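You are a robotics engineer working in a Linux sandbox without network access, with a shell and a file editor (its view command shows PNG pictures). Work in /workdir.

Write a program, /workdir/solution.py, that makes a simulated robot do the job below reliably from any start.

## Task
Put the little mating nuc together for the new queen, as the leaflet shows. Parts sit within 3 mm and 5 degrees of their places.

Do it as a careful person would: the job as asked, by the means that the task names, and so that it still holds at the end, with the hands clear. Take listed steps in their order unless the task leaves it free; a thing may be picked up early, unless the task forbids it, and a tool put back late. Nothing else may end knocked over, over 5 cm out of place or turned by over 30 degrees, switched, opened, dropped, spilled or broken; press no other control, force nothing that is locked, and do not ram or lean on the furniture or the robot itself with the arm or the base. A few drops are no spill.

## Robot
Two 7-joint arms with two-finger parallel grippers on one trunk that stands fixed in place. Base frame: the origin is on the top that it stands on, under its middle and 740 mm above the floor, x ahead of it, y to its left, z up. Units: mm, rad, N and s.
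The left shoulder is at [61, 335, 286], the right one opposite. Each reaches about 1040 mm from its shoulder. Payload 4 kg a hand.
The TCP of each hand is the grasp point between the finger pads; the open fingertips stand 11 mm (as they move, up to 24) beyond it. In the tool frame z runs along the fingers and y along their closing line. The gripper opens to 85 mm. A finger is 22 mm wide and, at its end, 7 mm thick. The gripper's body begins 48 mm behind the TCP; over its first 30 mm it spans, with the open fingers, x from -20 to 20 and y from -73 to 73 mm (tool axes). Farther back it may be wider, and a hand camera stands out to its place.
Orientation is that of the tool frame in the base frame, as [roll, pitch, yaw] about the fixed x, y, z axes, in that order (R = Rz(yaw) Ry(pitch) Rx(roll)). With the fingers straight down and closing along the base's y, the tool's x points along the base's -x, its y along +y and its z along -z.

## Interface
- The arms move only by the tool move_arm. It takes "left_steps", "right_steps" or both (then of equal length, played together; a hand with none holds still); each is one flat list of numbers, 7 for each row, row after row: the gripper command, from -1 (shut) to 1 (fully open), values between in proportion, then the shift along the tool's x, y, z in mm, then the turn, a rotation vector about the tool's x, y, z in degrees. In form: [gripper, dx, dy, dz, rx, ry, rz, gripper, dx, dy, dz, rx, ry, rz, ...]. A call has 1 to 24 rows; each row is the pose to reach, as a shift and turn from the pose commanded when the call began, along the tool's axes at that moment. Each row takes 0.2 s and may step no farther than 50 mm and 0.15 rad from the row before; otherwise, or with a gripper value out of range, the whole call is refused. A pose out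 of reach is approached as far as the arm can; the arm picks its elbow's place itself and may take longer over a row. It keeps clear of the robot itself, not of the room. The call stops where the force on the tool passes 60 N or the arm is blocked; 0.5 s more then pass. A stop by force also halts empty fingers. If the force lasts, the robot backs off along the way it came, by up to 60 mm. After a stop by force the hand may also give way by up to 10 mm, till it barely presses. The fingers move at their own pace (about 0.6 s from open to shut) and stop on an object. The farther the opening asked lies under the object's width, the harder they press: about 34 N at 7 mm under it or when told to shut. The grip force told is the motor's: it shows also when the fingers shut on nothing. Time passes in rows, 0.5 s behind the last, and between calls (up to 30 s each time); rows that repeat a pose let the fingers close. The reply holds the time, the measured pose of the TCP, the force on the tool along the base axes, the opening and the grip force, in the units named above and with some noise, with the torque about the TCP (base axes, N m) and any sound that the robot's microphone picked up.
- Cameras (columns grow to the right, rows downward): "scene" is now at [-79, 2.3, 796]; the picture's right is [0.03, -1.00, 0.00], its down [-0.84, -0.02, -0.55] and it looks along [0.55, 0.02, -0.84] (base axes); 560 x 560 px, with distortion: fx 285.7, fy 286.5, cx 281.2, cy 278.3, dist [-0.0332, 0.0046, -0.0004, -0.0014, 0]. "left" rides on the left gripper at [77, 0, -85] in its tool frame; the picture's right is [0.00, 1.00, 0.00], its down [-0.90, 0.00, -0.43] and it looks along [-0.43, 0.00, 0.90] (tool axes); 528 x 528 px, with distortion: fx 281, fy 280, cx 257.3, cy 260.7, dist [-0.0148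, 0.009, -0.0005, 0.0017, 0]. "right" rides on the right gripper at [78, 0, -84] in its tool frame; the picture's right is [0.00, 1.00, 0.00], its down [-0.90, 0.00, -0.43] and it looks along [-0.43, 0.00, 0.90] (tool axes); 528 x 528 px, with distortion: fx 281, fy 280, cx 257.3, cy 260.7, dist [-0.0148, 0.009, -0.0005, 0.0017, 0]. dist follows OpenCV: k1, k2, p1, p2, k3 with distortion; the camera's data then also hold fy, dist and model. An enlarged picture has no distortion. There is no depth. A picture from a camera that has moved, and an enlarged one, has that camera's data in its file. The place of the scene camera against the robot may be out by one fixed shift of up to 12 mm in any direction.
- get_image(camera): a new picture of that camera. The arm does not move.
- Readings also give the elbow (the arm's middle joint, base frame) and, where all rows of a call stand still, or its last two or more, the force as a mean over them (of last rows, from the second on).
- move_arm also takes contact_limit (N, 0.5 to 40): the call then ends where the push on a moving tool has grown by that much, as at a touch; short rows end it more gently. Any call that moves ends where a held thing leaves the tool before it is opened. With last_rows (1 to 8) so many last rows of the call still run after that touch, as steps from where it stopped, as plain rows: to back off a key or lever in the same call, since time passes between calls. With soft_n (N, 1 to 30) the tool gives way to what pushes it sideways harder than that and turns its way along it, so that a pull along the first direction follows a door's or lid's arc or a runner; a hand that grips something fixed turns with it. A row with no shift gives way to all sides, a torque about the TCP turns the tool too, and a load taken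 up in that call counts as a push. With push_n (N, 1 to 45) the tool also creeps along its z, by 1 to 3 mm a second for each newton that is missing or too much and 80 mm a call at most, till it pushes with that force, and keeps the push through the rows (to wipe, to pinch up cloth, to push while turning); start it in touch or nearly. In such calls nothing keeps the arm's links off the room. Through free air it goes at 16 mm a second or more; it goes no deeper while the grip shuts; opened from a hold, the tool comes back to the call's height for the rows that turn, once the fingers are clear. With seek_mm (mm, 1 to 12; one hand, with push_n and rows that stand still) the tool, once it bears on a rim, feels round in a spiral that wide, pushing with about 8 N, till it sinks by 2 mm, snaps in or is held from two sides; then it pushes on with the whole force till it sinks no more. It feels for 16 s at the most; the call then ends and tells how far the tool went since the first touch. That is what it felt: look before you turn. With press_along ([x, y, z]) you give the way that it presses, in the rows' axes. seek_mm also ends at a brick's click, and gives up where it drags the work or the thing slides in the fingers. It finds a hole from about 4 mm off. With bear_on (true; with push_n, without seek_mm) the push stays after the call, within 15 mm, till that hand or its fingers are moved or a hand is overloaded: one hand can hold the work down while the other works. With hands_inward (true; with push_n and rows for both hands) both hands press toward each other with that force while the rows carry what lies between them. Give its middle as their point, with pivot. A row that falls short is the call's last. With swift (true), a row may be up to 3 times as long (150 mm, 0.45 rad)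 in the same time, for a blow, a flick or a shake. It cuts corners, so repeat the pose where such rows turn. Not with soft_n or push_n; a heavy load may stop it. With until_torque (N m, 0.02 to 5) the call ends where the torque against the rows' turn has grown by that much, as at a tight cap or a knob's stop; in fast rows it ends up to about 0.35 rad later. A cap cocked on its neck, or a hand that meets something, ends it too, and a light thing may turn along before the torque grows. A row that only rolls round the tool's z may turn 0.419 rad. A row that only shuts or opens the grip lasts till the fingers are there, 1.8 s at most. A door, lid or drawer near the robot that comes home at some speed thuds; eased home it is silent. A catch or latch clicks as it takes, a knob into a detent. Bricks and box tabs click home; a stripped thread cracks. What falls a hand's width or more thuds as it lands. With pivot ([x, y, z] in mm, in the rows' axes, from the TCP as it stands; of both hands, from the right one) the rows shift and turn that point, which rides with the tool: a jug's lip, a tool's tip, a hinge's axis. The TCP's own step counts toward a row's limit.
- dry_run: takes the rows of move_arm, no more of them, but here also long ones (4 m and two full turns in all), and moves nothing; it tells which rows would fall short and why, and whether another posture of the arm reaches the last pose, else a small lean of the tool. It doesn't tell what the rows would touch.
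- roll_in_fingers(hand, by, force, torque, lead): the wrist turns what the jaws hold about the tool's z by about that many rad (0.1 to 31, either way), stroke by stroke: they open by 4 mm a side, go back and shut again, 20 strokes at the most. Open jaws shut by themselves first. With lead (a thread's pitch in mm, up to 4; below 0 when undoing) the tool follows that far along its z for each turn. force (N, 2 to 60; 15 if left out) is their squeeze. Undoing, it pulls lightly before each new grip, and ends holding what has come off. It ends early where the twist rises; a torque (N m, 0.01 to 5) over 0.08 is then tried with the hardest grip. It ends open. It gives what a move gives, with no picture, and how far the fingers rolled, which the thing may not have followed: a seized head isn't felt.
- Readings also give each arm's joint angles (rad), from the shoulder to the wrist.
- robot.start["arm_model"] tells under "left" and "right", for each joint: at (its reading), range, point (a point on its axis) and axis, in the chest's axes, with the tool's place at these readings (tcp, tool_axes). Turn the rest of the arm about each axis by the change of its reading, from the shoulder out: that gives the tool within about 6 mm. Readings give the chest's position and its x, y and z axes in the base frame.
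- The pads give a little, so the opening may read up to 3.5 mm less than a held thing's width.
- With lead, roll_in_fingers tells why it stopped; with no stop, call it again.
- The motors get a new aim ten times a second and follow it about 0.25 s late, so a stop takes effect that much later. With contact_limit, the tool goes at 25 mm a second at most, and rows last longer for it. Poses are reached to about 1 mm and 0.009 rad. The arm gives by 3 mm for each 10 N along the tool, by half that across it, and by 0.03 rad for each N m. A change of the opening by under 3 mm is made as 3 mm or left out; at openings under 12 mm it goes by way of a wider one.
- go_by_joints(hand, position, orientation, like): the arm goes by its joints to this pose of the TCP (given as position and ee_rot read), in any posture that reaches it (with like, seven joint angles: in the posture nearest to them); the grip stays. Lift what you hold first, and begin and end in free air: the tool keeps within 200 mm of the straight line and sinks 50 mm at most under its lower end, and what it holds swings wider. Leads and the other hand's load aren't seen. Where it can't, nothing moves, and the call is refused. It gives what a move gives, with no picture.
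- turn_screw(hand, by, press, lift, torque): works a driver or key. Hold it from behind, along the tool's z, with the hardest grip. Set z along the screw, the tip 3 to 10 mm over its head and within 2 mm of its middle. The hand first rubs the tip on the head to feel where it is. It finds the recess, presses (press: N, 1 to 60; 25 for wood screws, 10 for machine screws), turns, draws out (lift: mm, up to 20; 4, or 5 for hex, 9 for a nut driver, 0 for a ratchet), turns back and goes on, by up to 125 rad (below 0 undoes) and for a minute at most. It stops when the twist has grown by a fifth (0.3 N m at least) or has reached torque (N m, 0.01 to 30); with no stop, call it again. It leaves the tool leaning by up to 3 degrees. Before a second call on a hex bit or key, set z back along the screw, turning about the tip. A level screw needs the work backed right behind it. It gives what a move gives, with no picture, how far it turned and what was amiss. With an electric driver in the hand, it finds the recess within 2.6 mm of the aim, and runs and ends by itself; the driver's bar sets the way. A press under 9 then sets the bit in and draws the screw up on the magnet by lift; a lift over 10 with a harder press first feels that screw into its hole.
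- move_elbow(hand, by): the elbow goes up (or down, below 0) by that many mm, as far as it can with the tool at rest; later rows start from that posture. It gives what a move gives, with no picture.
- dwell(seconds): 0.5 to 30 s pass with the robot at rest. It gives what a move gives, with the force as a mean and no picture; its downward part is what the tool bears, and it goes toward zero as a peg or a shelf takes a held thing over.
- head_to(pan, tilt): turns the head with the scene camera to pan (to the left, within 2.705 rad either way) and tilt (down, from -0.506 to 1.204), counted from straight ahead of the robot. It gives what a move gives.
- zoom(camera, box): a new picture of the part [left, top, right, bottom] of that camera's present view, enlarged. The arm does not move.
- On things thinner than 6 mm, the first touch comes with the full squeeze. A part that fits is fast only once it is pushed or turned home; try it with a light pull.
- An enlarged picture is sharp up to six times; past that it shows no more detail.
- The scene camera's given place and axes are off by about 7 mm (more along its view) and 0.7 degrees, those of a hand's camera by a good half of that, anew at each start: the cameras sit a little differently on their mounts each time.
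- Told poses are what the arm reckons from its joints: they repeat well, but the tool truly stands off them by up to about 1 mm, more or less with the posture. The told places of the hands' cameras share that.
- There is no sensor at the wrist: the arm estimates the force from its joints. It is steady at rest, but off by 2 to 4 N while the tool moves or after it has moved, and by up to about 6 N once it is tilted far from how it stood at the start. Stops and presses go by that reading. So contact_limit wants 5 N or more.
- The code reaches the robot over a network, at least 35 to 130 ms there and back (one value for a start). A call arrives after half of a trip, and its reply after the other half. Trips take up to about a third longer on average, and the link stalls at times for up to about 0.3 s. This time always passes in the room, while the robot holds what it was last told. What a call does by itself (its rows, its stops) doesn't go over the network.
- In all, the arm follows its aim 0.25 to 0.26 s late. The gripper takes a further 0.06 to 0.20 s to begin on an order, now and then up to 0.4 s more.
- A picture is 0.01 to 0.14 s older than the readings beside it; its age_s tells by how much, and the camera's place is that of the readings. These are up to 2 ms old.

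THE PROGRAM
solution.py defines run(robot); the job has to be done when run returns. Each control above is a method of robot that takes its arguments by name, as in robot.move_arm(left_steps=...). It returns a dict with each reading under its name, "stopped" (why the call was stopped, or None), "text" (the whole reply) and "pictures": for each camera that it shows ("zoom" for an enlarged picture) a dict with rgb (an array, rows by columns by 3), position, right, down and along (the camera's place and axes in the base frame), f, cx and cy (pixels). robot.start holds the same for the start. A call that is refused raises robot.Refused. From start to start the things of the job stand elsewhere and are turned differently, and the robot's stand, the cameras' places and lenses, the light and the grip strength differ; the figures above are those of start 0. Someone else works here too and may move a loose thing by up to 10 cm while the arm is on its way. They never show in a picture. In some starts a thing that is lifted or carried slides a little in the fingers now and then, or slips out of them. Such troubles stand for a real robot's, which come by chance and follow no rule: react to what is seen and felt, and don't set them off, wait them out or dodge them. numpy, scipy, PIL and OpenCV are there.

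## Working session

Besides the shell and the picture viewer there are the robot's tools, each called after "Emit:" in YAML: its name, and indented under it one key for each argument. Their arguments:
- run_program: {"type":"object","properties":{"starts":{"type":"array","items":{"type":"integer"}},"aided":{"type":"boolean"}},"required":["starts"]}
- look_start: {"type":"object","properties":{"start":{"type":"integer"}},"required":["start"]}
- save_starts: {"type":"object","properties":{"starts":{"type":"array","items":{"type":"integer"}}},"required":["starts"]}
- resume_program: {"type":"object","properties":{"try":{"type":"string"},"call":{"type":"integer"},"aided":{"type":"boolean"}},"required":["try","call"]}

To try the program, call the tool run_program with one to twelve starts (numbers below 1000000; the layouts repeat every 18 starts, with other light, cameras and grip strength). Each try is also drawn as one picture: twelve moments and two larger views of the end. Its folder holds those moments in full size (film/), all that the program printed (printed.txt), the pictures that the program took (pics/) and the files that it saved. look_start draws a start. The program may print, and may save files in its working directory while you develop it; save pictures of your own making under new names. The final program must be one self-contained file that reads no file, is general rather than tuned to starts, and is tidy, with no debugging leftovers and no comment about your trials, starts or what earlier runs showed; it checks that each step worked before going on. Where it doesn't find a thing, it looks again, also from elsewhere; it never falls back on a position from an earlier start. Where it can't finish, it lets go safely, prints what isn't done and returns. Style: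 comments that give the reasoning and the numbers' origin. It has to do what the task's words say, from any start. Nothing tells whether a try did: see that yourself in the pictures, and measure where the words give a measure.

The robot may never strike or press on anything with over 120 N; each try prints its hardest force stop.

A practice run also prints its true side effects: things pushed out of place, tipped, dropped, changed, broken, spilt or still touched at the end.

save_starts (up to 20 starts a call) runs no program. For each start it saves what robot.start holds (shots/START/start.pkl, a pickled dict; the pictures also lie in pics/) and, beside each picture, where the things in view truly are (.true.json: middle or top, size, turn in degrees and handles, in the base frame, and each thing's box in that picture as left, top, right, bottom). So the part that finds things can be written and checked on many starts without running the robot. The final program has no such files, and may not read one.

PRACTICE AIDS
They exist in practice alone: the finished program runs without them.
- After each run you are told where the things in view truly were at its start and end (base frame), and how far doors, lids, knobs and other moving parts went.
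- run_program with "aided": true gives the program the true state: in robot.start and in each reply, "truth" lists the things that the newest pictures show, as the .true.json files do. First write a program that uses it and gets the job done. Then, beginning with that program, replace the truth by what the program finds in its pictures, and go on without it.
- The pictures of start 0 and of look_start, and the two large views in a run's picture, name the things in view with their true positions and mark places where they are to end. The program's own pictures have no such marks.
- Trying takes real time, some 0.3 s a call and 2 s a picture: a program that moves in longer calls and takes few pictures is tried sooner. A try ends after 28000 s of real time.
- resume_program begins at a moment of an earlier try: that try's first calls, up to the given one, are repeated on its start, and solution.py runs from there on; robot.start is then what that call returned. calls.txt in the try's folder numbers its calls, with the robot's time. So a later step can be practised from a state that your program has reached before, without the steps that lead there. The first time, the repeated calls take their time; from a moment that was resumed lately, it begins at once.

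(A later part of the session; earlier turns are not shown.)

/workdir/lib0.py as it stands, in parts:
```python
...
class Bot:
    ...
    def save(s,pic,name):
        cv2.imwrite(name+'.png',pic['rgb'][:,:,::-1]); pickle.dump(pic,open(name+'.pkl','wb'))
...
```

```bash
cd /workdir && cat src/g_cell.py
```

```text
# ---------------------------------------------------------------- moving and looking

RELEASE = 5  # mm by which the jaws open to let go in the nuc; there is no room for more beside the end frames


def lean(T):
    """Degrees by which a tool's fingers point off straight down."""
    return 180 - tilt(T)


def backed(T, by):
    return T @ shift(z=-by)


def unturned(goal, T, key):
    """The goal in the orientation of T if that is near enough, with the key point (tool frame) kept in its place.

    The wrist's joints stick within 0.009 rad, so asking for a smaller turn only shakes the tool about.
    """
    return goal if angle(T, goal) > 0.6 else pose(apply(goal, key) - T[:3, :3] @ key, T[:3, :3])


class Cell:
    """The robot among the things on the table: it knows where they are, moves clear of them and looks at them."""

    def __init__(self, robot):
        self.robot = robot
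        self.arms = {name: Arm(name, robot.start) for name in ("left", "right")}
        self.scene = Camera("scene")
        self.board, self.leaflet, self.body = Thing(BOARD), Thing(LEAFLET, slack=25), Part("nuc body", BODY)
        self.steps = list_steps()
        self.parts = [part for step in self.steps for part in step]
        self.mast = Thing(MAST, np.eye(4))
        self.spare = 0  # mm more room for the links in a plan for later, when the real posture will differ a little

    def other(self, arm):
        return self.arms["left" if arm.name == "right" else "right"]

    def tools(self):
        return {name: arm.T for name, arm in self.arms.items()}

    def things(self, *but):
        """All things whose poses are known, but these."""
        return [t for t in (self.board, self.leaflet, self.body, *self.parts)
                if t.T is not None and t not in but and not (self.body in but and t.holder is self.body)]

    def load(self, arm):
        return next((part for part in self.parts if part.holder == arm.name), None)

    # ---- room

    def gap(self, T, opening, obstacles, load=None):
        """The narrowest gap, up to 40 mm, from a gripper at T and its load (a thing in the tool frame) to the table
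        and the obstacles."""
        points, room = gripper_probes(round(opening))
        if load is not None:
            points = np.vstack([points, apply(load.T, load.shape.probes)])
            room = np.append(room, np.zeros(len(load.shape.probes)))
        gap = min(40, (points @ T[2, :3] + T[2, 3] - room).min())
        for thing in obstacles:
            shape, relative = thing.shape, inv(thing.place(self.tools())) @ T
            reach = np.maximum(shape.high - shape.middle, 0) + 45 + thing.slack
            if np.any(np.abs(apply(relative, (0, 0, -50)) - shape.middle) > reach + 200):
                continue
            local = apply(relative, points)
            near = np.all(np.abs(local - shape.middle) < reach, 1)
            if near.any():
                gap = min(gap, (shape.distance(local[near]) - room[near]).min() - thing.slack)
                if gap < 15 and shape.radius < 100:  # a thin part could slip between those probes
                    theirs = apply(inv(relative), shape.probes)
                    gap = min(gap, gripper_shape(round(opening)).distance(theirs).min())
                    if load is not None:
                        gap = min(gap, load.shape.distance(apply(inv(load.T), theirs)).min())
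        return gap

    def obstacles(self, arm, *but):
        """What this arm has to keep clear of: the things, the mast and the other hand."""
        other = self.other(arm)
        return self.things(self.load(arm), *but) + [self.mast, Thing(gripper_shape(round(other.opening)), other.T)]

    def links_clear(self, arm, q):
        mine, theirs = arm.balls(q)[6:, :3], self.other(arm).balls(self.other(arm).q)[:, :3]
        mine = np.vstack([mine, apply(arm.chain(q)[0], [(60, 0, -110), (0, 0, -90)])])
        gaps = [np.linalg.norm(mine[:, None] - theirs, axis=2).min() - 122, mine[:-2, 2].min() - 125]
        if self.leaflet.T is not None:
            gaps.append(LEAFLET.distance(apply(inv(self.leaflet.T), mine[:-2])).min() - 66)
        return min(gaps) > self.spare

    def route(self, arm, goal, start=None, q=None, load=None, but=None, opening=None):
        """Rows to the goal through free air, and the joints there; None if there is no way.

        The straight way is tried first, then ways up, over and down, each with the wrist rolling either way round.
        """
        start, q, load = (arm.T, arm.q, self.load(arm)) if start is None else (start, q, load)
        obstacles, opening = self.obstacles(arm, but), min(opening or arm.asked or arm.opening, 85)
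        points = gripper_probes(round(opening))[0]
        if load is not None:
            points = np.vstack([points, apply(load.T, load.shape.corners)])
        ends = (start, goal)
        lows = [apply(T, points)[:, 2].min() for T in ends]
        near = [min(12, self.gap(T, opening, obstacles, load) - 1.5) for T in ends]
        # What isn't modelled, or has been moved unseen, is 116 mm high at most; the leaflet is 265 mm high.
        for height in (0, 135, 200, 310)[int(min(lows) < 125 and apart(start, goal) > 130):]:
            up, over = (arm.pulled_in(raised(T, height - low)) if low < height else T for T, low in zip(ends, lows))
            for long_way in (False, True):
                legs = [rows_between(start, up) + [up] if up is not start else [], rows_between(up, over, long_way),
                        [over] + rows_between(over, goal) if over is not goal else []]
                wanted = np.repeat([near[0], 12 if height else min(near), near[1]], [len(leg) for leg in legs])
                rows = sum(legs, [])
                course = arm.follow(q, rows)
                if course is None:
                    continue
                halves = [nudged(A, step_between(A, B) / 2) for A, B in zip([start] + rows, rows)]
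                wanted = np.minimum(wanted, np.maximum(min(near), [min(apart(T, E) for E in ends) / 4 for T in halves]))
                checks = [*zip(rows, wanted), *zip(halves, wanted)]
                if (all(self.gap(T, opening, obstacles, load) >= least for T, least in checks)
                        and all(self.links_clear(arm, joints) for joints in course[::-2])):
                    return rows, course[-1]
        return None

    @contextmanager
    def imagined(self, arm, T, q):
        """For planning: as if the arm stood so."""
        real = arm.T, arm.q, self.spare
        arm.T, arm.q, self.spare = T, q, 5
        try:
            yield
        finally:
            arm.T, arm.q, self.spare = real

    # ---- moves

    def take_in(self, reply):
        for arm in self.arms.values():
            arm.read(reply)
            part = self.load(arm)
            if part is not None and arm.asked == 0 and arm.opening < max(part.grip.width - 5, 0.5):
                part.last, arm.asked = apply(arm.T @ part.T, part.shape.middle), part.grip.width + RELEASE
                part.T, part.holder, part.sure, part.fallen = None, None, False, True
                raise Trouble(f"the {part.name} has left the fingers")

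    def play(self, arm, rows, then_open=None, **options):
        """Run the tool through these poses, and in the last set another opening if one is given.
        Tells why the robot stopped early, or None."""
        for first in range(0, len(rows), 20):  # 20 rows turn by less than half a turn
            moves = [inv(arm.T) @ row for row in rows[first:first + 20]]
            steps = [float(x) for M in moves for x in (arm.asked / 42.5 - 1, *M[:3, 3], *np.degrees(rotvec(M)))]
            if then_open and first + 20 >= len(rows):
                arm.asked, steps[-7] = then_open, then_open / 42.5 - 1
            reply = self.robot.move_arm(**{f"{arm.name}_steps": steps}, **options)
            self.take_in(reply)
            if reply["stopped"]:
                return reply["stopped"]
        return None

    def jaws(self, arm, opening):
        arm.asked = min(opening, 85)
        self.play(arm, [arm.T])

    def feel_to(self, arm, goal, force=7, mm=5, start=None):
        """A slow straight move that ends at a touch; tells whether it got there. If the tool is not quite at the
        given start, the first row brings it onto the line."""
        return self.play(arm, rows_between(arm.T if start is None else start, goal, mm=mm), contact_limit=force) is None

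    def travel(self, arm, goal, rows=None):
        if rows is None:
            rows = (self.route(arm, goal) or [None])[0]
        if rows is None:
            raise Trouble(f"the {arm.name} hand has no free way")
        stopped = self.play(arm, rows)
        if stopped or apart(arm.T, goal) > 12 or angle(arm.T, goal) > 3:
            raise Trouble(f"the {arm.name} hand did not arrive: {stopped or 'it fell short'}")

    def park(self, arm, tidy=False):
        """Put the hand out of the way. Tidy, or with its joints wound up: into the home posture too."""
        home, q = arm.home
        if apart(arm.T, home) > 20:
            roll = heading(pose(R=Rotation.align_vectors([-EZ], [arm.T[:3, 2]])[0].as_matrix()) @ arm.T @ DOWN)
            for more in (0, 60, -60, 120, -120, 180):
                goal = pose(home[:3, 3]) @ turn(EZ, roll + more) @ DOWN
                way = self.route(arm, goal)
                if way:
                    self.travel(arm, goal, way[0])
                    break
            else:
                self.play(arm, rows_between(arm.T, arm.pulled_in(raised(arm.T, max(0, 370 - arm.T[2, 3])))))
                tidy = True
        wound_up = np.abs(arm.q[[0, 2, 4]]).max() > 1.7 or arm.q[[1, 5]].min() < 0
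        if tidy or (wound_up and self.load(arm) is None):
            turned = Rotation.from_matrix(home[:3, :3]).as_euler("xyz")
            with suppress(self.robot.Refused):  # then nothing has moved, and the plans start from this posture
                self.take_in(self.robot.go_by_joints(hand=arm.name, position=home[:3, 3].tolist(),
                                                     orientation=turned.tolist(), like=q.tolist()))
        arm.parked = arm.T, arm.q

    def plan_or_tidy(self, arm, plan, *arguments):
        """Make a plan for an arm; if there is one only from the home posture, go there first."""
        found = plan(arm, *arguments)
        if not found:
            with self.imagined(arm, *arm.home):
                hopeful = plan(arm, *arguments)
            if hopeful:
                self.park(arm, tidy=True)
                found = plan(arm, *arguments)
        return found

    # ---- looks

    def look(self, arm, target=None, radius=None):
        """A picture from a hand's camera (or with None from the scene camera), enlarged round a target if given."""
        camera = arm.camera if arm else self.scene
        first = self.robot.start["pictures"][camera.name]
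        size = len(first["rgb"])
        centre, half = np.full(2, size / 2), size / 2
        if target is not None:
            T = (arm.T @ arm.eye if arm else View(first, camera).told) @ camera.mount
            *across, depth = apply(inv(T), target)
            scale = first["f"] / max(depth, 1)
            half = np.clip(radius * scale, size / 12, size / 2)  # six times enlarged is the most that shows more
            centre = np.clip((first["cx"], first["cy"]) + scale * np.array(across), half, size - half)
        picture = self.robot.zoom(camera=camera.name, box=[*map(float, centre - half), *map(float, centre + half)])
        balls = np.vstack([a.balls(a.q)[:None if a is not arm else -4] for a in self.arms.values()])
        openings = {name: a.opening for name, a in self.arms.items()}
        view = View(picture["pictures"]["zoom"], camera, self.tools(), openings, balls)
        if arm:  # the joints' readings place the camera more truly than the picture's data do
            view.told = arm.T @ arm.eye
        return view

    def go_and_see(self, arm, points, earlier=(), slants=(35,), distances=(220, 300), subjects=(), room=15):
        """Bring the hand's camera to where it sees these points well, from another side than the earlier views."""
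        target, options = (points.min(0) + points.max(0)) / 2, []
        for azimuth, slant, distance in itertools.product(range(0, 360, 30), slants, distances):
            # The target is put 13.5 degrees off the tool's axis, where the fingers hide the least around it.
            T = turn(EZ, azimuth) @ turn(EY, 13.5 - slant) @ DOWN
            sight = apply(T @ turn(EY, -13.5), EZ)
            T[:3, 3] = target - distance * sight - T[:3, :3] @ arm.eye[:3, 3]
            alike = max([unit(target - view.T[:3, 3]) @ sight for view in earlier], default=0)
            if arm.might_reach(T):
                effort = apart(arm.T, T) / 400 + angle(arm.T, T) / 150 + RANDOM.random() / 3
                loss = 12 * max(alike - 0.65, 0) + (distance - distances[0]) / 100 + abs(slant - slants[0]) / 30
                options.append((effort + loss, T))
        obstacles, other, good = self.obstacles(arm), self.other(arm), []
        if self.gap(arm.T, 85, obstacles) > 15:  # open fingers hide less
            arm.asked = 85
        for cost, T in sorted(options, key=lambda option: option[0]):
            if len(good) < 14 and self.gap(T, arm.asked, obstacles) > room:
                hidden = covered(apply(T, arm.eye[:3, 3]), points, [t for t in obstacles if t not in subjects],
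                                 self.tools(), other.balls(other.q))
                good.append((cost + 5 * hidden.mean(), T))
        for _, T in sorted(good, key=lambda option: option[0]):
            way = self.route(arm, T)
            if way:
                return self.travel(arm, T, way[0])
        raise Trouble(f"the {arm.name} hand finds no place to look from")

    def free_arm_for(self, point):
        """The empty hand that is nearer to a point; the other one makes room."""
        arm = min((a for a in self.arms.values() if self.load(a) is None),
                  key=lambda a: np.linalg.norm(a.points[1] - point) + np.linalg.norm(a.T[:3, 3] - point) / 4)
        self.park(self.other(arm))
        return arm
```

```bash
cd /workdir && ls runs | tail -14; cat lg.py | head -40; cat slips.py | head -40
```

```text
026_start110
026_start111
026_start112
026_start113
026_start114
026_start116
026_start117
026_start118
026_start119
026_start120
026_start121
026_start123
sim_start20
sim_start5
import sys,re
# usage: lg.py run 'part name' occurrence_from count [moves]
L=open('runs/%s/log.txt'%sys.argv[1] if sys.argv[1][0]!='/' else sys.argv[1]+'/log.txt').read().split('==== install ')[1:]
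if len(sys.argv)==2:
    for i,b in enumerate(L):
        t=re.findall(r' t(\d+) ',b) or ['?']; e=re.findall(r'!!!! (.*)',b); print(i,b.split('\n')[0],'t',t[0],t[-1],'entries',b.count('sight<try_entry'),e[0][8:-1] if e else '')
    sys.exit()
a,b=(list(map(int,sys.argv[2].split('-')))*2)[:2]; mx=int(sys.argv[3]) if len(sys.argv)>3 else 999; out=[]
for blk in L[a:b+1]:
    for l in blk.split('\n'):
        if re.match(r'#\d+ t\d+ . (shift_to|travel<(park|go_and))',l) and 'STOP' not in l and 'all' not in sys.argv: continue
        l=re.sub(r'<(try_entry|seat_part|insert|close_on|pick|find|inspect|hand_over)(?=[< ]|$)','',l); l=re.sub(r'stopped in row (\d+).*',r'\1',l); l=re.sub(r'\[( *-?\d\.\d? *){7}\]','',l); l=re.sub(r' +',' ',l)
        if ' view ' in l: out.append(' v'+l.split()[2]+l.split()[3][0]); continue
        if 'track nuc body' in l: out.append(' |b '+' '.join(re.sub(r'True ','',l[15:]).split()[:2])); continue
        l=re.sub(r'track [a-z ]+','',l) if l.startswith(' track') and not out.append('') else l
        if l.startswith(' ') and re.match(r' [01]\.',l): out.append(l.replace('True ','')); continue
        if re.match(r'#\d+ t',l) and 'full' not in sys.argv: l=re.sub(r'\([^)]*\) ','',l,count=1)
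        out.append(('' if l.startswith(' track') else '\n')+l.replace('True ',''))
print('\n'.join(''.join(out).split('\n')[:mx]))
import glob,re
for f in sorted(glob.glob('runs/0*/log.txt')):
    if f[5:8]<'008': continue
    L=open(f).read().split('\n'); 
    for i,l in enumerate(L):
        if 'has left the fingers' in l and not any('DROP' in x for x in L[i-4:i]):
            mv=[x for x in L[max(0,i-12):i] if re.match(r'#\d+ t\d+',x)]
            if len(mv)<2: continue
            a=mv[-1].split(); prev=[m for m in mv[:-1] if m.split()[2]==a[2]]
            z=lambda m: re.search(r'\(\S+ \S+ ([-\d.]+)\|',m).group(1)
            # time since the grip
            g=[x for x in L[:i] if re.match(r'#\d+ t\d+ . jaws<close_on',x)]
            tg=int(g[-1].split()[1][1:]) if g else 0
            print(f[5:-8],l[18:-24],a[2],a[3][:40],a[4],'z',z(prev[-1]) if prev else '?',z(mv[-1]),'t since grip',int(mv[-2].split()[1][1:])-tg,int(a[1][1:])-tg)
```

```bash
cd /workdir && export OMP_NUM_THREADS=1 OPENBLAS_NUM_THREADS=1; python lg.py 026_start112; python slips.py | tail -40
```

```text
0 queen excluder t 69 108 entries 4 
1 feeder t 112 135 entries 3 
2 comb frame t 138 164 entries 3 
3 comb frame t 167 172 entries 0 'the comb frame has left the fingers'
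4 comb frame t 173 216 entries 3 
5 comb frame t 218 274 entries 3 
6 vent slide t 277 380 entries 5 
7 entrance slide t 384 427 entries 0 "there is no way to the entrance slide's place"
8 entrance slide t 434 434 entries 0 'the left hand did not arrive: it fell short'
9 entrance slide t 436 440 entries 0 "the entrance slide can't be put in as it was held"
10 entrance slide t 442 522 entries 5 
11 crown board t 524 546 entries 1 
12 cork t 550 570 entries 2 
13 cell plug t 574 594 entries 2 
14 roof t 597 626 entries 2 
009_start32 roo l travel<insert n=11 z 95.2 195.3 t since grip 2 3
010_start19 comb fram r travel<insert n=10 z 128.6 231.2 t since grip 2 5
010_start27 comb fram l feel_to<pick n=4 z 103.9 119.2 t since grip 0 1
010_start27 entrance slid l travel<insert n=12 z 250.7 231.0 t since grip 5 8
010_start33 queen exclude l rise_to<seat_part<insert n=10 z 126.8 221.1 t since grip 71 74
010_start43 comb fram r feel_to<pick n=4 z 102.2 117.5 t since grip 0 2
011_start44 comb fram r travel<insert n=10 z 128.6 230.5 t since grip 2 4
011_start50 comb fram r feel_to<pick n=3 z 104.1 119.6 t since grip 0 1
011_start50 comb fram r feel_to<pick n=3 z 62.5 77.3 t since grip 0 2
015_start54 comb fram l feel_to<pick n=3 z 104.3 119.7 t since grip 0 1
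015_start55 comb fram r travel<insert n=8 z 130.6 231.8 t since grip 3 6
015_start62 queen exclude l feel_to<pick n=3 z 110.2 125.7 t since grip 0 1
015_start62 feede l travel<insert n=15 z 117.7 220.2 t since grip 2 4
015_start65 queen exclude l travel<insert n=15 z 142.4 239.8 t since grip 2 6
019_start69 comb fram r feel_to<pick n=3 z 99.7 114.8 t since grip 0 2
019_start70 comb fram r feel_to<pick n=3 z 103.8 119.4 t since grip 0 1
019_start70 comb fram r travel<park<free_arm_for<inspect n=12 z 232.1 311.3 t since grip 113 115
019_start70 comb fram r travel<insert n=18 z 140.9 215.8 t since grip 2 4
019_start71 comb fram r travel<pick<make_room n=1 z 121.0 132.6 t since grip 1 2
023_start77 feede l travel<pick n=1 z 107.7 119.1 t since grip 1 2
023_start79 queen exclude r travel<insert n=13 z 137.1 239.2 t since grip 2 5
023_start79 comb fram r feel_to<lower<try_entry<seat_part n=17 z 234.0 184.5 t since grip 6 9
023_start81 queen exclude r travel<insert n=13 z 137.4 239.1 t since grip 2 4
023_start81 vent slid l travel<set_down<hand_over n=17 z 75.3 84.5 t since grip 3 5
023_start81 entrance slid r park<plan_or_tidy<hand_over n=7 z 58.2 370.3 t since grip 2 9
024_start88 queen exclude r travel<insert n=15 z 136.6 238.0 t since grip 3 5
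024_start88 feede r travel<insert n=43 z 118.2 218.0 t since grip 2 4
024_start88 comb fram r feel_to<pick n=3 z 102.9 118.6 t since grip 0 2
024_start88 comb fram l feel_to<pick n=3 z 98.8 114.3 t since grip 0 2
024_start88 roo l travel<insert n=15 z 97.8 206.0 t since grip 2 4
024_start92 roo l travel<insert n=10 z 97.1 107.6 t since grip 2 3
025_start101 queen exclude l travel<insert n=15 z 136.9 237.6 t since grip 2 4
025_start103 comb fram r feel_to<lower<try_entry<seat_part n=4 z 149.8 140.2 t since grip 11 12
025_start103 comb fram r travel<insert n=10 z 130.8 231.5 t since grip 2 5
025_start104 comb fram l travel<pick n=1 z 114.6 116.8 t since grip 1 1
025_start96 cor l feel_to<seat_part<insert n=2 z 182.9 187.2 t since grip 8 10
026_start110 cell plu l travel<hand_over n=32 z 65.1 195.1 t since grip 2 7
026_start112 comb fram r feel_to<pick n=3 z 104.6 119.3 t since grip 0 2
026_start119 entrance slid r travel<hand_over n=21 z 75.4 186.3 t since grip 3 6
026_start121 feede l travel<insert n=15 z 116.2 225.0 t since grip 2 3
```

```bash
cd /workdir && cat src/h_watch.py
```

```text
# ---------------------------------------------------------------- finding the things and keeping track of them

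SEEN = 0.16  # agreement from which a close picture shows the thing; a wrong pose scores under 0.1
FIXED = [1e-3] * 3 + [1e-5] * 3  # deviations of a prior that lets nothing move


def middle_of(thing):
    return apply(thing.place(), thing.shape.middle)


def displacement(shape, A, B):
    """How far any corner of a shape is apart between two poses."""
    return np.linalg.norm(apply(A, shape.hull) - apply(B, shape.hull), axis=1).max()


def lookalikes(shape, T):
    """The pose, and those that look much like it: half turns about the middle of the shape's main solid, or about the
    crown board's knob. The stubby round parts have nearly the same outline however they lie."""
    centres = [shape.middle if shape in (FRAME, FEEDER, CORK, PLUG) else shape.solids[0].corners.mean(0)]
    centres += [shape.solids[1].corners.mean(0)] * (shape is CROWN)
    turns = [turn(axis, 180) for axis in ((EZ,) if shape in (BODY, CROWN, ROOF) else (EX, EY, EZ))]
    if shape in (CORK, PLUG):
        turns = [pose(R=Rotation.align_vectors([axis], [EZ])[0].as_matrix()) for axis in even_directions(30)]
    return [T] + [T @ pose(centre) @ R @ pose(-centre) for centre in centres for R in turns]


def pinched(part, T):
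    """A part's pose in the tool frame once the jaws have shut on it at T. Flat pads square and centre what they hold,
    but leave a round knob turned as it was."""
    off = T @ part.grip.T
    spin = rotvec(off) * (EY + EZ if part.shape is CROWN else EY)
    pinch = shift(z=fingertip(part.grip.width) - 5)
    return pinch @ pose((inv(pinch) @ off @ pinch)[:3, 3] * (1, 0, 1), rot(spin)) @ inv(pinch) @ inv(part.grip.T)


class Watch(Cell):
    def survey(self):
        """Find everything, and on the way learn how the cameras sit on their mounts."""
        for arm in self.arms.values():  # nothing is known yet: up first, then aside
            self.play(arm, rows_between(arm.T, arm.pulled_in(raised(arm.T, max(0, 350 - arm.T[2, 3])))))
        for arm in sorted(self.arms.values(), key=lambda a: -a.side * a.T[1, 3]):
            self.park(arm)
        board, body = self.board, self.body
        wide = self.look(None)
        balance(wide)
        best_of(board, search_board(wide), [wide], [], (20, 10, 6), 4, standing)
        scene = self.look(None, board.T[:3, 3], 520)
        balance(scene, [board])
        self.place_leaflet([scene])
        body.T = search(BODY, [scene], self.things(), board.T[:3, 3], 430, MAT)[0]

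        # Each hand looks at its end of the board, then at the body from two sides, which tells its camera's offset.
        views = []
        ends = sorted(apply(board.T, [(-270, -10, 30), (270, -10, 30)]), key=lambda end: -end[1])
        for arm, end in zip(self.arms.values(), ends):
            self.park(self.other(arm))
            self.go_and_see(arm, end[None], slants=(10, 25), distances=(340, 300), room=30)
            views.append(self.look(arm))
            balance(views[-1], self.things())
            for count, distance in enumerate((320, 250)):
                earlier = views[len(views) - count:]
                self.go_and_see(arm, middle_of(body)[None], earlier, (30, 20), (distance, 320), [body], room=30)
                views.append(self.look(arm))
        # A camera's own finger pads are the one thing whose place it knows exactly.
        pads, cameras = [Thing(PADS, np.eye(4), name) for name in self.arms], [a.camera for a in self.arms.values()]
        priors = {pad: (pad.T, FIXED) for pad in pads}
        fit(views, pads, (), (16, 10, 6, 3, 1.5), priors, cameras)
        best_of(board, [board.T, board.T @ turn(EZ, 180)], views, [body], (25, 12, 6, 3), 2, standing)
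        poses = search(BODY, views, self.things(body), body.T[:3, 3], stands_on=MAT, wanted=2)
        best_of(body, poses + lookalikes(BODY, poses[0])[1:], views, self.things(), (12, 6, 3), 2, standing)
        for reaches in ((6, 4, 2.5), (4, 2.5, 1.5, 1.5)):
            # The board's rim and racks are rows of like edges, in which a fit may settle one edge off.
            shifted = [board.T @ shift(*way) for way in itertools.product((0, -16, 16, -32, 32), (0, -10, 10))]
            best_of(board, shifted, views, [body, self.leaflet], (10, 5, 3), 1.5, standing)
            priors[board] = standing(raised(board.T, -board.T[2, 3]), 0.3)
            priors[body] = standing(raised(body.T, MAT - body.T[2, 3]), 0.3)
            fit(views, [board, body, *pads], [self.leaflet], reaches, priors, cameras)
        fit([scene], [board, body], [self.leaflet], (25, 15, 8, 4, 3), {t: (t.T, FIXED) for t in (board, body)},
            [self.scene])
        if agreement(views, board, self.things(), 2) < SEEN / 4:  # its border hardly stands out from the table
            raise Trouble("the board with the parts was not made out")
        body.sure = agreement(views, body, self.things(), 1.5) > SEEN
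        views.append(scene)
        self.place_leaflet(views)

        # Parts that stand in their racks come first, and large parts before small: what is known misleads no search.
        for part in self.parts:
            if part.homes and self.spot(part, views, in_rack=True)[0][0] < SEEN:
                part.T = None
        for part in sorted((p for p in self.parts if p.T is None), key=lambda p: -p.shape.radius):
            if self.spot(part, views)[0][0] < SEEN / 2:
                part.T = None
        for part in self.parts:
            part.sure = part.T is not None and tilt(part.T) < 5

    def place_leaflet(self, views):
        """The leaflet is white like several parts, so it has to be known before them. It stands about square to the
        board. The scene camera's picture, the last of these, shows all of it."""
        leaflet, board, others = self.leaflet, self.board.T, self.things(self.leaflet)
        for _ in range(4):
            poses = search(LEAFLET, views[-1:], others, board[:3, 3], stands_on=0, wanted=2)
            x, y, _ = apply(inv(board), poses[0][:3, 3])
            poses += [board @ shift(x + dx, y + dy, -board[2, 3]) for dx in range(-80, 81, 40) for dy in (-30, 0, 30)]
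            poses += [] if leaflet.T is None else [leaflet.T]
            likely = best_of(leaflet, poses, views[-1:], others, (30, 15, 8), 4, standing)[:3]
            poses = [T @ shift(x) for _, T in likely for x in (0, 25, -25)]  # a printed frame can pass for its edge
            if best_of(leaflet, poses, views, others, (15, 8, 5), 4, standing)[0][0] > 2.7 * SEEN:
                break

    def spot(self, part, views, near=None, in_rack=False):
        """Rough poses of a part from far pictures, as (score, pose), one for each place and the best first."""
        others, poses = self.things(part), [self.board.T @ home for home in part.homes]
        centre, ranges = (self.board.T[:3, 3], (480, 650, 900)) if near is None else (near, (130, 130))
        if in_rack:
            return best_of(part, poses, views, others, (4, 2.5), 1.5, lambda T: (T, [2] * 3 + [0.03] * 3))
        poses = poses or search(part.shape, views, others, centre, ranges[0], MAT, 3)  # without a rack, it stands
        if part is self.body:
            return best_of(part, poses + lookalikes(BODY, poses[0])[1:], views, self.things(), (12, 6, 3), 1.5,
                           lambda T: standing(T, 5))
        results, tried = [], []
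        for around in ranges:  # something else of its colours may draw all guesses; then the search goes on elsewhere
            found = search(part.shape, views, others, centre, around, shunned=tried)
            poses = found if tried else poses + found
            fits = best_of(part, poses, views, others, (8, 4, 2.5), 1.5)
            if fits[0][0] < 3 * SEEN:  # the guesses may be turned the wrong way, or a large part's lie too far off
                reaches = np.geomspace(max(part.shape.radius / 4, 8), 2.5, 4)
                fits += best_of(part, poses + lookalikes(part.shape, part.T)[1:], views, others, reaches, 1.5)
            results += [(score / (2 if tried else 1), T) for score, T in fits]  # what comes up late is less likely
            results.sort(key=lambda result: -result[0])
            tried += [apply(T, part.shape.middle) for T in found]
            if results[0][0] > 1.5 * SEEN:
                break
        part.T = results[0][1]
        places = np.array([apply(T, part.shape.middle) for _, T in results])
        return [r for i, r in enumerate(results) if np.all(np.linalg.norm(places[:i] - places[i], axis=1) > 30)]

    def inspect(self, part):
        """Look at a resting part from near and from several sides; tells whether it is there."""
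        middle, part.views = middle_of(part), []
        arm = self.free_arm_for(middle)
        points = apply(part.T, part.shape.hull * 0.9 + part.shape.middle * 0.1)
        for slant in (30, 45, 45)[:2 + (part.shape in (RED, GREEN))]:  # a slide's knob may hide under it
            with suppress(Trouble):
                self.go_and_see(arm, points, part.views, (slant, 20), (240, 320), [part])
                part.views.append(self.look(arm, middle, part.shape.radius + 35))
        if not part.views:
            return False
        if part is self.body:
            poses = [part.T] + search(BODY, part.views, self.things(part), middle, stands_on=MAT, wanted=2)
            score = best_of(part, [turned for T in poses for turned in lookalikes(BODY, T)], part.views, self.things(),
                            (15, 8, 4, 2, 1.2), prior=lambda T: standing(T, 5))
        else:
            others = self.things(part)
            # A search can't find a part that is sunk in its holder or its seat, so these are tried besides.
            poses = [self.board.T @ home for home in part.homes] + [self.body.T @ seat for seat in part.seats[:1]]
            poses = [part.T] + [T for T in poses if np.linalg.norm(apply(T, part.shape.middle) - middle) < 50]
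            best_of(part, poses + search(part.shape, part.views, others, middle, wanted=3), part.views, others)
            for _ in range(2):  # the true pose may be two such turns away
                score = best_of(part, lookalikes(part.shape, part.T), part.views, others, (5, 2.5, 1.2, 1))
            # A box on its head has the outline of an open one, and fits as well; the edges within tell them apart.
            for rival, T in score[1:4]:
                mine, theirs = own_edges(part.views, part, others, part.T, T)
                if rival > 0.7 * score[0][0] and theirs > 3 * mine + 60:
                    part.T = T
        if part.round and tilt(part.T) > 8:  # of a round part's headings, take the one with a level x axis
            axis = part.T[:3, 2]
            level = unit(np.cross(EZ, axis))
            part.T = pose(part.T[:3, 3], np.c_[level, np.cross(axis, level), axis])
        # Bare wood passes more easily for a small round part, the mat for the clear one, the leaflet for a white one.
        part.sure = score[0][0] > SEEN * (2 if part.shape in (CORK, PLUG, CROWN, FEEDER, ROOF) else 1.2)
        if part.sure and part.fallen:
            for other in self.neighbours(part):
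                self.track(other, part.views)
                other.sure = False
        return part.sure

    def neighbours(self, part):
        """The loose parts that this one may touch."""
        return [other for other in self.parts if other is not part and other.T is not None and other.holder is None
                and np.linalg.norm(middle_of(other) - middle_of(part)) < other.shape.radius + part.shape.radius]

    def find(self, part, afresh=False):
        """Make sure of a resting part's pose: look where it should be, then around there, then everywhere.
        Afresh: what was taken for the part may have been something else, so begin with everywhere."""
        if afresh:
            part.last = None
        elif part.T is not None:
            if part.sure:
                return
            part.last = middle_of(part)
            if self.inspect(part):
                return
        places = list(apply(self.board.T, [(x, y, 20) for x in (-300, 0, 300) for y in (-110, 110)]))
        for near, spots in ((part.last, [part.last] * 2), (None, places)):
            if spots[0] is None:
                continue
            if part is not self.body:
                part.T = None
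            views = []
            for spot in sorted(spots, key=lambda p: p[1]):
                arm = self.free_arm_for(spot)
                try:
                    self.go_and_see(arm, np.array([(*spot[:2], 40)]), views[-1:], (20, 10, 35), (330, 380), [part], 30)
                except Trouble:
                    continue
                views.append(self.look(arm))
            if near is None:
                self.park(arm)
                views.append(self.look(None, self.board.T[:3, 3], 620))
            for score, part.T in self.spot(part, views, near)[:2] if views else ():
                if score > SEEN / 4 and self.inspect(part):
                    return
        if part is not self.body:
            part.T = None
        raise Trouble(f"the {part.name} is nowhere to be seen")

    def track(self, thing, views, but=None):
        """Bring a resting thing's pose up to date; the agreement with the last of the pictures."""
        start, others, results = thing.T, self.things(but), []
        expected, sigma = standing(start, 2, 2) if thing is self.body else (start, [3, 3, 2, 0.02, 0.02, 0.1])
        for reaches, loose in (((2, 1.2, 1), 1), ((10, 5, 2.5, 1.5, 1), 2)):
            thing.T = start
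            fit(views, [thing], others, reaches, {thing: (expected, np.multiply(sigma, loose))})
            score = agreement(views[-1:], thing, others)
            # Most of the time nothing has moved, so a pose farther off has to agree better by that much more.
            results.append((score / (1 + min(displacement(thing.shape, start, thing.T), 20) / 30), score, thing.T))
        _, score, T = max(results, key=lambda result: result[0])
        thing.T = T if score > SEEN / 2 else start
        return score

    def track_held(self, part, views, fresh=False, side=None):
        """Bring a held part's pose up to date from its own hand's pictures; tells by how many mm it has slipped.

        One camera judges depth poorly, so the pose is kept tied to the anchor unless another agrees clearly better.
        With a picture from the side, by the other hand, the body is fitted too, and so is that camera's place, because
        the two arms' readings disagree by a millimetre or two.
        """
        others, anchor, body, cameras = self.things(), part.anchor, self.body.T, []
        pinch = shift(z=fingertip(part.grip.width) - 5)
        if side:
            cameras, views = [Camera(side.camera.name)], views + [side]
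            cameras[0].cast, side.told, side.camera = side.camera.cast, side.T, cameras[0]

        def attempt(start, reaches, slide, swing):
            part.T, self.body.T = start, body
            priors = {part: (start, [slide, 0.3, slide, 0.004, swing, swing if part.shape is CROWN else 0.004])}
            if side:
                priors[self.body], side.camera.mount = standing(body, 2, 2), np.eye(4)
            fit(views, list(priors), others, reaches, priors, cameras)
            # Its weight can only draw it outward; that it sits deeper than was thought takes two cameras to prove.
            inward = -(inv(pinch) @ part.T @ inv(anchor) @ pinch)[2, 3]
            return agreement(views, part, others) * (inward < (20 if side else 3)), part.T, self.body.T

        reaches = (4, 2.5, 1.5, 1) if fresh or side else (1.5, 1)
        steady = attempt(anchor, reaches, 1.5, 0.015) if fresh else attempt(anchor, reaches, 0.7, 0.005)
        loose = [attempt(anchor, (3, 1.5, 1), 3, 0.05), attempt(shift(z=4.5) @ anchor, (3, 1.5, 1), 3, 0.05),
                 attempt(anchor, (10, 5, 2.5, 1.5, 1), 6, 0.15)]
        if max(result[0] for result in (steady, *loose)) < 1.5 * SEEN:
            loose += [attempt(pinch @ shift(z=dz) @ turn(EY, a) @ inv(pinch) @ anchor, (8, 4, 2, 1), 6, 0.15)
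                      for a, dz in ((0, 6), (12, 2), (-12, 2), (25, 2), (-25, 2), (45, 2), (-45, 2))]
        if fresh and not part.round:  # it may have been moved along the pads while the hand came down
            shifted = [part.grip.bent(aside, 0, 0, 0) for aside in (-45, -30, -15, 15, 30, 45)]
            loose += [attempt(inv(g.T), (8, 4, 2, 1), 6, 0.05) for g in shifted if bearing(part.shape, g) > 20]
        best = max(loose, key=lambda result: result[0])
        slip = displacement(part.shape, anchor, best[1])
        slipped = best[0] > max(1.15 * steady[0], SEEN) and slip > 1.2
        if slipped and best[0] < 1.6 * steady[0] + 0.05:  # most edges lie alike in both poses; the others must decide
            old, new = own_edges(views, part, others, steady[1], best[1])
            slipped = new > 3 * old + 2.5
        _, part.T, self.body.T = best if slipped else steady
        if slipped or fresh:
            part.anchor = part.T
        return slip * slipped
```

```bash
cd /workdir && export OMP_NUM_THREADS=1 OPENBLAS_NUM_THREADS=1; python lg.py 026_start112 7-10 70 all full | cut -c1-230
```

```text
entrance slide
#210 t384 l travel<park<free_arm_for n=10 (439.2 418.3 349.8|-179.9 0.3 -44.8) err [-0.8 -1.7 -0.2] 0.50 F [ 0.2 -2.5 -0.5] o85.3 
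#211 t386 r travel<go_and_see n=5 (416.7 -263.4 161.3|179.7 16.6 -120.0) err [-0.1 -0.4 -0.8] 0.35 F [ 1.9 -0.1 1. ] o85.3  v76r
#213 t389 r travel<go_and_see n=12 (481.0 -272.4 150.6|179.8 31.4 -30.1) err [-0.3 0.2 -0.3] 0.20 F [0.7 0.3 2.7] o85.3  v77r
#215 t392 r travel<go_and_see n=12 (458.5 -188.8 151.5|180.0 31.3 59.9) err [0.3 0.4 0.6] 0.24 F [0.3 1.2 1.4] o85.3  v78r
 best entrance slide inspect 0.60 0.60 0.48 0.39 (419.5 -206.5 10.3|78.6 -0.6 13.1)
 best entrance slide inspect 0.59 0.48 0.45 0.01 (419.5 -206.4 10.2|78.7 -0.7 13.0)
 best entrance slide inspect 0.59 0.48 0.45 0.01 (419.5 -206.4 10.2|78.7 -0.7 13.0)
== plan entrance slide right w 48 64 cost 2.0 (0.0 17.4 30.0|90.0 90.0 0.0) lean 11 1.9s
#217 t398 r travel<reach_for n=6 (421.5 -221.6 87.2|179.3 11.1 102.9) err [-0.5 -0.2 0.1] 0.21 F [1.3 0.4 1.6] o64.4  v79r 0.71 d0.5 (419.6 -206.6 10.4|79.1 -0.7 12.8) inbody (-215.6 -187.4 1.0|79.1 -0.7 -32.4)
#219 t399 r close_on n=2 (424.0 -228.0 54.2|179.3 11.1 102.7) err [ 0.1 0.2 -0.6] 0.21 F [ 1.1 -0.1 1.6] o64.4 
#220 t401 r feel_to n=5 (425.8 -232.3 34.1|179.3 11.1 102.7) err [ 0.7 -0.2 0.9] 0.00 F [ 0.6 -0.4 0.8] o64.4 
#221 t402 r jaws n=1 (426.3 -232.1 34.3|179.3 11.2 102.6) err [0.5 0.2 0.2] 0.13 F [ 0.7 -0.5 3.9] o48.4 
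#222 t404 r feel_to n=3 (425.4 -232.0 49.0|179.3 11.2 102.6) err [-0.9 0.1 -0.3] 0.00 F [0.6 0.5 0. ] o48.4 
#223 t404 r travel n=1 (426.3 -232.3 60.8|179.2 11.2 102.6) err [ 0. -0.2 -0.5] 0.13 F [ 0.5 0.5 -0.6] o48.4  v80r 0.58 d0.3 slid (0.1 -0.0 1.1|0.0 0.3 -0.1) inbody (-214.9 -188.5 27.5|79.1 -0.8 -32.4)
#226 t412 r travel n=30 (559.9 -182.1 242.1|-180.0 45.3 -90.1) err [-0.1 -0.1 -0.1] 0.20 F [-0.5 0.4 2.9] o48.0  v81r 0.70 d6.2 SLIP 6.2 slid (-1.5 0.0 3.0|-0.0 5.7 -0.1) inbody (-105.9 -276.1 199.2|50.4 0.1 134.7)
#228 t417 l travel n=18 (557.7 -70.7 288.8|179.7 50.6 89.3) err [-2.3 1.3 2. ] 0.41 F [ 0.4 -2.2 -2.3] o26.5  v82l 0.15 d1.6 (560.5 -192.1 207.9|50.1 0.3 180.0) inbody (-106.3 -277.3 198.6|50.0 0.3 134.7)
#230 t419 l close_on n=3 (559.2 -99.2 264.8|179.7 50.1 89.7) err [-1.1 -0.2 -0.9] 0.07 F [-0.6 -2.6 -1. ] o26.5 
#231 t420 l feel_to n=5 (560.7 -116.1 251.6|179.7 50.1 89.7) err [ 0.3 -0.3 0.1] 0.00 F [ 0.5 -2.2 -0.8] o26.5 
#232 t422 l jaws n=1 (561.0 -116.8 252.3|179.7 50.1 89.6) err [ 0.3 -0.7 0.7] 0.17 F [-0.9 -0.7 -0.4] o14.0 
#233 t423 r jaws n=1 (559.6 -181.7 242.3|180.0 45.2 -90.2) err [-1.2 1.3 0.2] 0.00 F [0.2 0.7 2.2] o60.1 
#234 t425 r hand_over n=4 (560.3 -230.6 290.5|180.0 45.2 -90.2) err [ 0.8 0.8 -1.1] 0.00 F [0.7 1. 1.7] o59.6 
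#235 t427 r travel<park n=6 (440.4 -421.1 351.8|180.0 0.4 -90.3) err [ 0.4 -1.1 1.8] 0.42 F [ 0.7 -0.3 1.4] o60.1  v83l 0.23 d50.1 SLIP 50.1 slid (13.5 0.0 7.4|-0.0 -43.0 0.0) inbody (-111.2 -282.6 247.8|93.1 0.3 134.7)
!!!! Trouble("there is no way to the entrance slide's place")

entrance slide
#238 t434 l travel<set_down n=22 (291.2 -84.2 62.5|179.9 27.7 -44.3) err [ 8.7 -7.4 13.6] 0.37 F [ 11.7 -11.4 22.7] o14.0 
!!!! Trouble('the left hand did not arrive: it fell short')

entrance slide
#239 t436 l travel<set_down n=1 (284.0 -78.6 50.7|179.9 28.0 -44.7) err [ 1.5 -1.8 1.8] 0.16 F [ 9.4 -11.1 14.5] o14.0 
#240 t437 l feel_to<set_down n=8 (277.0 -71.5 38.6|-180.0 28.5 -44.8) err [-5.5 5.3 2.7] 0.62 F [ 0.5 -1.2 0.1] o14.0 STOP 3
#241 t438 l jaws<let_go<set_down n=1 (276.9 -71.5 38.5|180.0 28.6 -44.8) err [-0.1 0. -0.1] 0.13 F [ 0.5 -1.2 0. ] o26.0 
#242 t440 l let_go<set_down n=4 (295.5 -89.8 87.3|179.9 28.3 -44.7) err [-0.1 0.2 0.5] 0.32 F [-1.2 -1.3 -0.3] o85.3 
!!!! Trouble("the entrance slide can't be put in as it was held")

entrance slide
#243 t442 l travel<go_and_see n=3 (266.5 -52.3 171.5|-179.9 16.6 -30.1) err [ 0.4 -0.2 0.2] 0.18 F [ 0.6 -0.1 -1. ] o85.3  v84l
#245 t445 l travel<go_and_see n=12 (276.1 10.5 160.6|-179.9 31.6 60.1) err [-0. -0.6 0.2] 0.16 F [ 0. -4.1 -0.2] o85.3  v85l
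#248 t452 l travel<go_and_see n=28 (194.4 -71.5 160.1|179.9 31.4 -150.2) err [-0.1 -0.2 -0.3] 0.22 F [ 0.2 -2.4 -0.2] o85.3  v86l
 best entrance slide inspect 0.76 0.76 0.53 0.01 (218.0 -12.3 9.8|70.3 -1.1 45.5)
 best entrance slide inspect 0.76 0.58 0.53 0.01 (218.0 -12.2 9.8|70.3 -1.1 45.5)
 best entrance slide inspect 0.76 0.58 0.53 0.01 (218.0 -12.2 9.8|70.3 -1.1 45.5)
== plan entrance slide right w 48 64 cost 2.8 (0.0 16.4 42.0|180.0 -70.0 -90.0) lean 1 0.9s
#250 t459 l travel<park<reach_for n=13 (438.8 420.1 349.4|180.0 0.0 -150.2) err [-1.2 0.1 -0.6] 0.04 F [-0.2 -2. -1. ] o85.3 
#251 t463 r travel<reach_for n=14 (241.5 -38.3 95.1|-178.9 0.4 -44.6) err [ 0.2 -0.8 0.8] 0.17 F [ 1.1 -0.1 0.6] o64.0  v87r 0.75 d0.5 (217.8 -12.2 9.6|70.3 -0.8 45.2) inbody (-219.6 92.7 0.2|70.3 -0.9 -0.0)
#253 t464 r close_on n=2 (241.4 -36.6 60.7|-179.0 0.4 -44.6) err [-0.1 0.2 -0.5] 0.25 F [ 0.8 -0.5 0.6] o64.0 
#254 t466 r feel_to n=5 (241.2 -36.6 40.0|-179.0 0.4 -44.6) err [-0.4 -0.1 0.8] 0.00 F [0.1 0.3 2.1] o64.0 
#255 t467 r jaws n=1 (241.2 -36.6 40.2|-179.2 0.2 -44.6) err [0. 0. 0.2] 0.33 F [ 0.6 0.1 -0.1] o48.0 
#256 t468 r feel_to n=3 (241.9 -37.0 55.3|-179.2 0.2 -44.6) err [ 0.7 -0.4 0.1] 0.00 F [1.3 0.2 0.6] o48.0 
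#257 t469 r travel n=1 (240.7 -35.4 67.0|-179.2 0.2 -44.6) err [-0.5 1.2 -0.2] 0.00 F [1.2 0.3 0. ] o48.0  v88r 0.79 d1.3 slid (-1.0 0.1 1.5|-0.0 0.1 0.1) inbody (-219.7 95.0 26.3|70.1 -0.8 0.1)
#260 t476 r travel n=22 (470.3 -176.2 260.6|-179.8 -40.2 90.0) err [0.3 0.2 0. ] 0.34 F [0.9 0.7 1.5] o48.0  v89r 0.46 d0.1 slid (-1.1 0.0 1.5|-0.1 0.1 0.1) inbody (-163.1 -206.4 204.8|29.6 -0.1 134.8)
#263 t484 l travel n=31 (471.0 -87.9 322.0|-179.6 39.4 90.4) err [ 0.5 0.5 -0.1] 0.30 F [ 1.1 -2.5 -0.9] o26.5  v90l 0.51 d1.7 (470.7 -183.6 214.8|29.6 0.4 179.5) inbody (-163.5 -207.6 205.5|29.6 0.4 134.2)
#265 t486 l close_on n=2 (471.0 -109.2 298.3|179.6 39.9 89.3) err [0.2 1.4 0.9] 0.36 F [ 0.2 -4.2 -0.9] o26.5 
#266 t487 l feel_to n=5 (469.9 -124.5 279.3|179.7 39.9 89.3) err [-0.9 0. -1. ] 0.12 F [-0.8 -3.5 -0.7] o26.5 
#267 t488 l feel_to n=1 (471.6 -124.7 281.3|179.6 39.9 89.3) err [ 0.8 -0.2 1. ] 0.00 F [-1.2 -3.6 -0.9] o26.5 
#268 t489 l jaws n=1 (471.0 -124.6 281.2|179.6 39.9 89.2) err [-0.6 0.1 -0.1] 0.11 F [-3.2 -2.9 -0.9] o14.0 
#269 t490 r jaws n=1 (470.1 -176.1 260.2|-179.7 -40.2 89.7) err [-0.4 0.2 -0.2] 0.00 F [1.2 1.1 1.1] o60.1 
#270 t491 r hand_over n=4 (470.3 -221.5 314.2|-179.9 -40.1 90.2) err [ 0. -0.2 0.6] 0.37 F [ 0.9 -0.1 2.3] o60.1 
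#271 t494 r travel<park n=6 (440.2 -419.7 350.0|179.8 0.0 90.2) err [0.2 0.3 0. ] 0.21 F [1.9 0.9 0.8] o60.1  v91l 0.34 d0.5 slid (0.2 0.0 0.3|0.0 0.2 -0.0) inbody (-163.1 -208.1 205.9|29.7 0.3 134.3)
#273 t498 l travel n=18 (470.4 -19.9 218.2|-179.9 10.4 -44.7) err [ 0.4 0.3 -0.6] 0.24 F [ 0. -1. -0.1] o14.0 
#275 t504 r travel<go_and_see<call_onlooker n=24 (455.8 -164.9 236.2|-179.9 51.7 -89.8) err [-0.6 0.3 0.1] 0.28 F [ 0.1 -0.4 2.9] o84.8  v92l v93r |b 0.44 d1.1 0.46 d0.6 JOINT slid (0.5 -0.0 -0.2|-0.0 0.2 -0.0) inbody (-47.3 -73.8
#278 t509 l feel_to<lower n=14 (467.5 -18.0 150.1|-179.9 10.2 -44.6) err [-0.1 -0.2 -0.7] 0.00 F [-0.4 -1.1 -0.4] o14.0  v94l v95l v96r |b 0.43 d1.1 0.64 d0.1 JOINT slid (0.4 -0.0 -0.2|-0.0 0.2 -0.0) inbody (-48.5 -70.3 55.3|-0.0 
#282 t512 l feel_to<lower n=2 (467.3 -17.6 148.0|-179.9 10.2 -44.6) err [-0.5 0. 0.2] 0.00 F [-0.5 -0.6 -0.7] o14.0 
#283 t513 l feel_to<lower n=5 (468.3 -17.8 135.0|-179.9 10.2 -44.6) err [ 0.5 -0.2 0.2] 0.00 F [-0.3 -0.3 -1.7] o14.0  v97l v98r |b 0.40 d0.5 0.54 d0.3 JOINT slid (0.3 -0.0 -0.0|-0.0 0.2 -0.0) inbody (-47.5 -70.8 39.9|0.0 -0.0 0.3
#286 t516 l feel_to<lower n=6 (467.6 -17.7 106.4|-179.9 10.2 -44.6) err [0. 0.1 0.3] 0.00 F [ 0.3 -3.1 -0.1] o14.0 
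#287 t518 l feel_to<lower n=6 (468.0 -17.9 102.9|-180.0 10.2 -44.6) err [ 0.4 -0.1 4.8] 0.07 F [ 0.3 -3.1 0.4] o14.0 STOP 6 v99l 0.24 d0.4 slid (0.0 0.0 0.2|0.0 0.3 -0.0) inbody (-47.9 -70.5 7.6|-0.1 0.0 0.3)
 ENTRY entrance slide (0.1 -0.2 -0.4|-0.1 0.0 0.3)
#289 t520 l jaws<let_go n=1 (468.1 -17.9 102.8|-180.0 10.2 -44.6) err [ 0.1 0. -0.1] 0.00 F [ 0.3 -3.3 -0.3] o18.8 
```

```bash
cd /workdir && export OMP_NUM_THREADS=1 OPENBLAS_NUM_THREADS=1; python ov.py 026_start112 81 82 83 91 && echo ok
```

```text
ok
```

View /workdir/m.png

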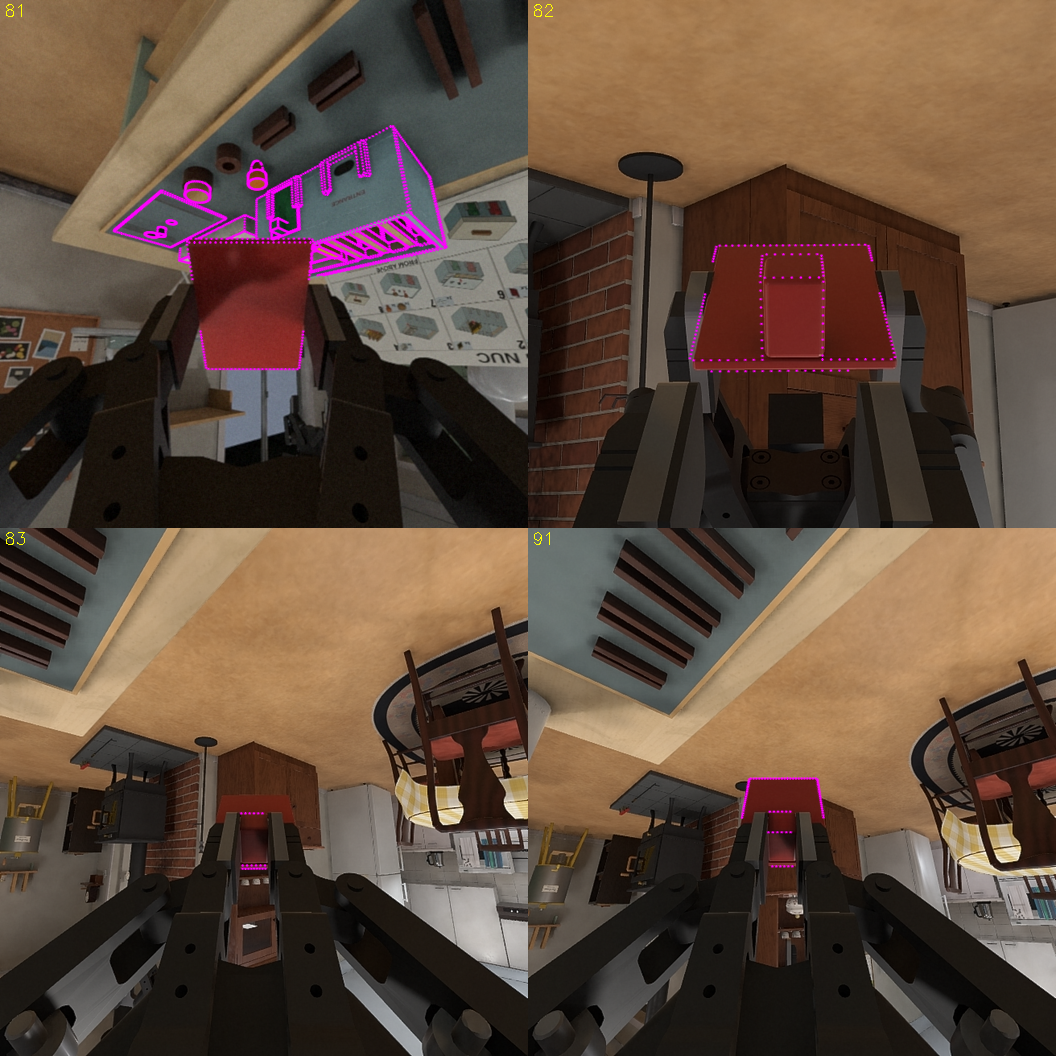

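```bash
cd /workdir && ls runs/026_start119 runs/026_start119/film | head -40; python - <<'E'
from PIL import Image
import glob
ims=[]
for s in (112,119,110,116,118,121):
    f=sorted(glob.glob(f'runs/026_start{s}/pics/*'))
    f=[x for x in f if x.endswith('.png')]
    ims.append(Image.open(f[0]).convert('RGB').resize((420,420))); print(f[0])
M=Image.new('RGB',(1260,840))
for i,m in enumerate(ims): M.paste(m,(i%3*420,i//3*420))
M.save('m.png')
E
```

```text
runs/026_start119:
calls.txt
film
film.png
log.txt
moves.pk
pics
printed.txt
s009.pk
s010.pk
s011.pk
s013.pk
s014.pk
s015.pk
s016.pk
s017.pk
s018.pk
s019.pk
s020.pk
s022.pk
s023.pk
s024.pk
s025.pk
s026.pk
s027.pk
s028.pk
s030.pk
s031.pk
s032.pk
s034.pk
s035.pk
s036.pk
s037.pk
s039.pk
s040.pk
s041.pk
s042.pk
s043.pk
s044.pk
s045.pk
runs/026_start112/pics/000_left.png
runs/026_start119/pics/000_left.png
runs/026_start110/pics/000_left.png
runs/026_start116/pics/000_left.png
runs/026_start118/pics/000_left.png
runs/026_start121/pics/000_left.png
```

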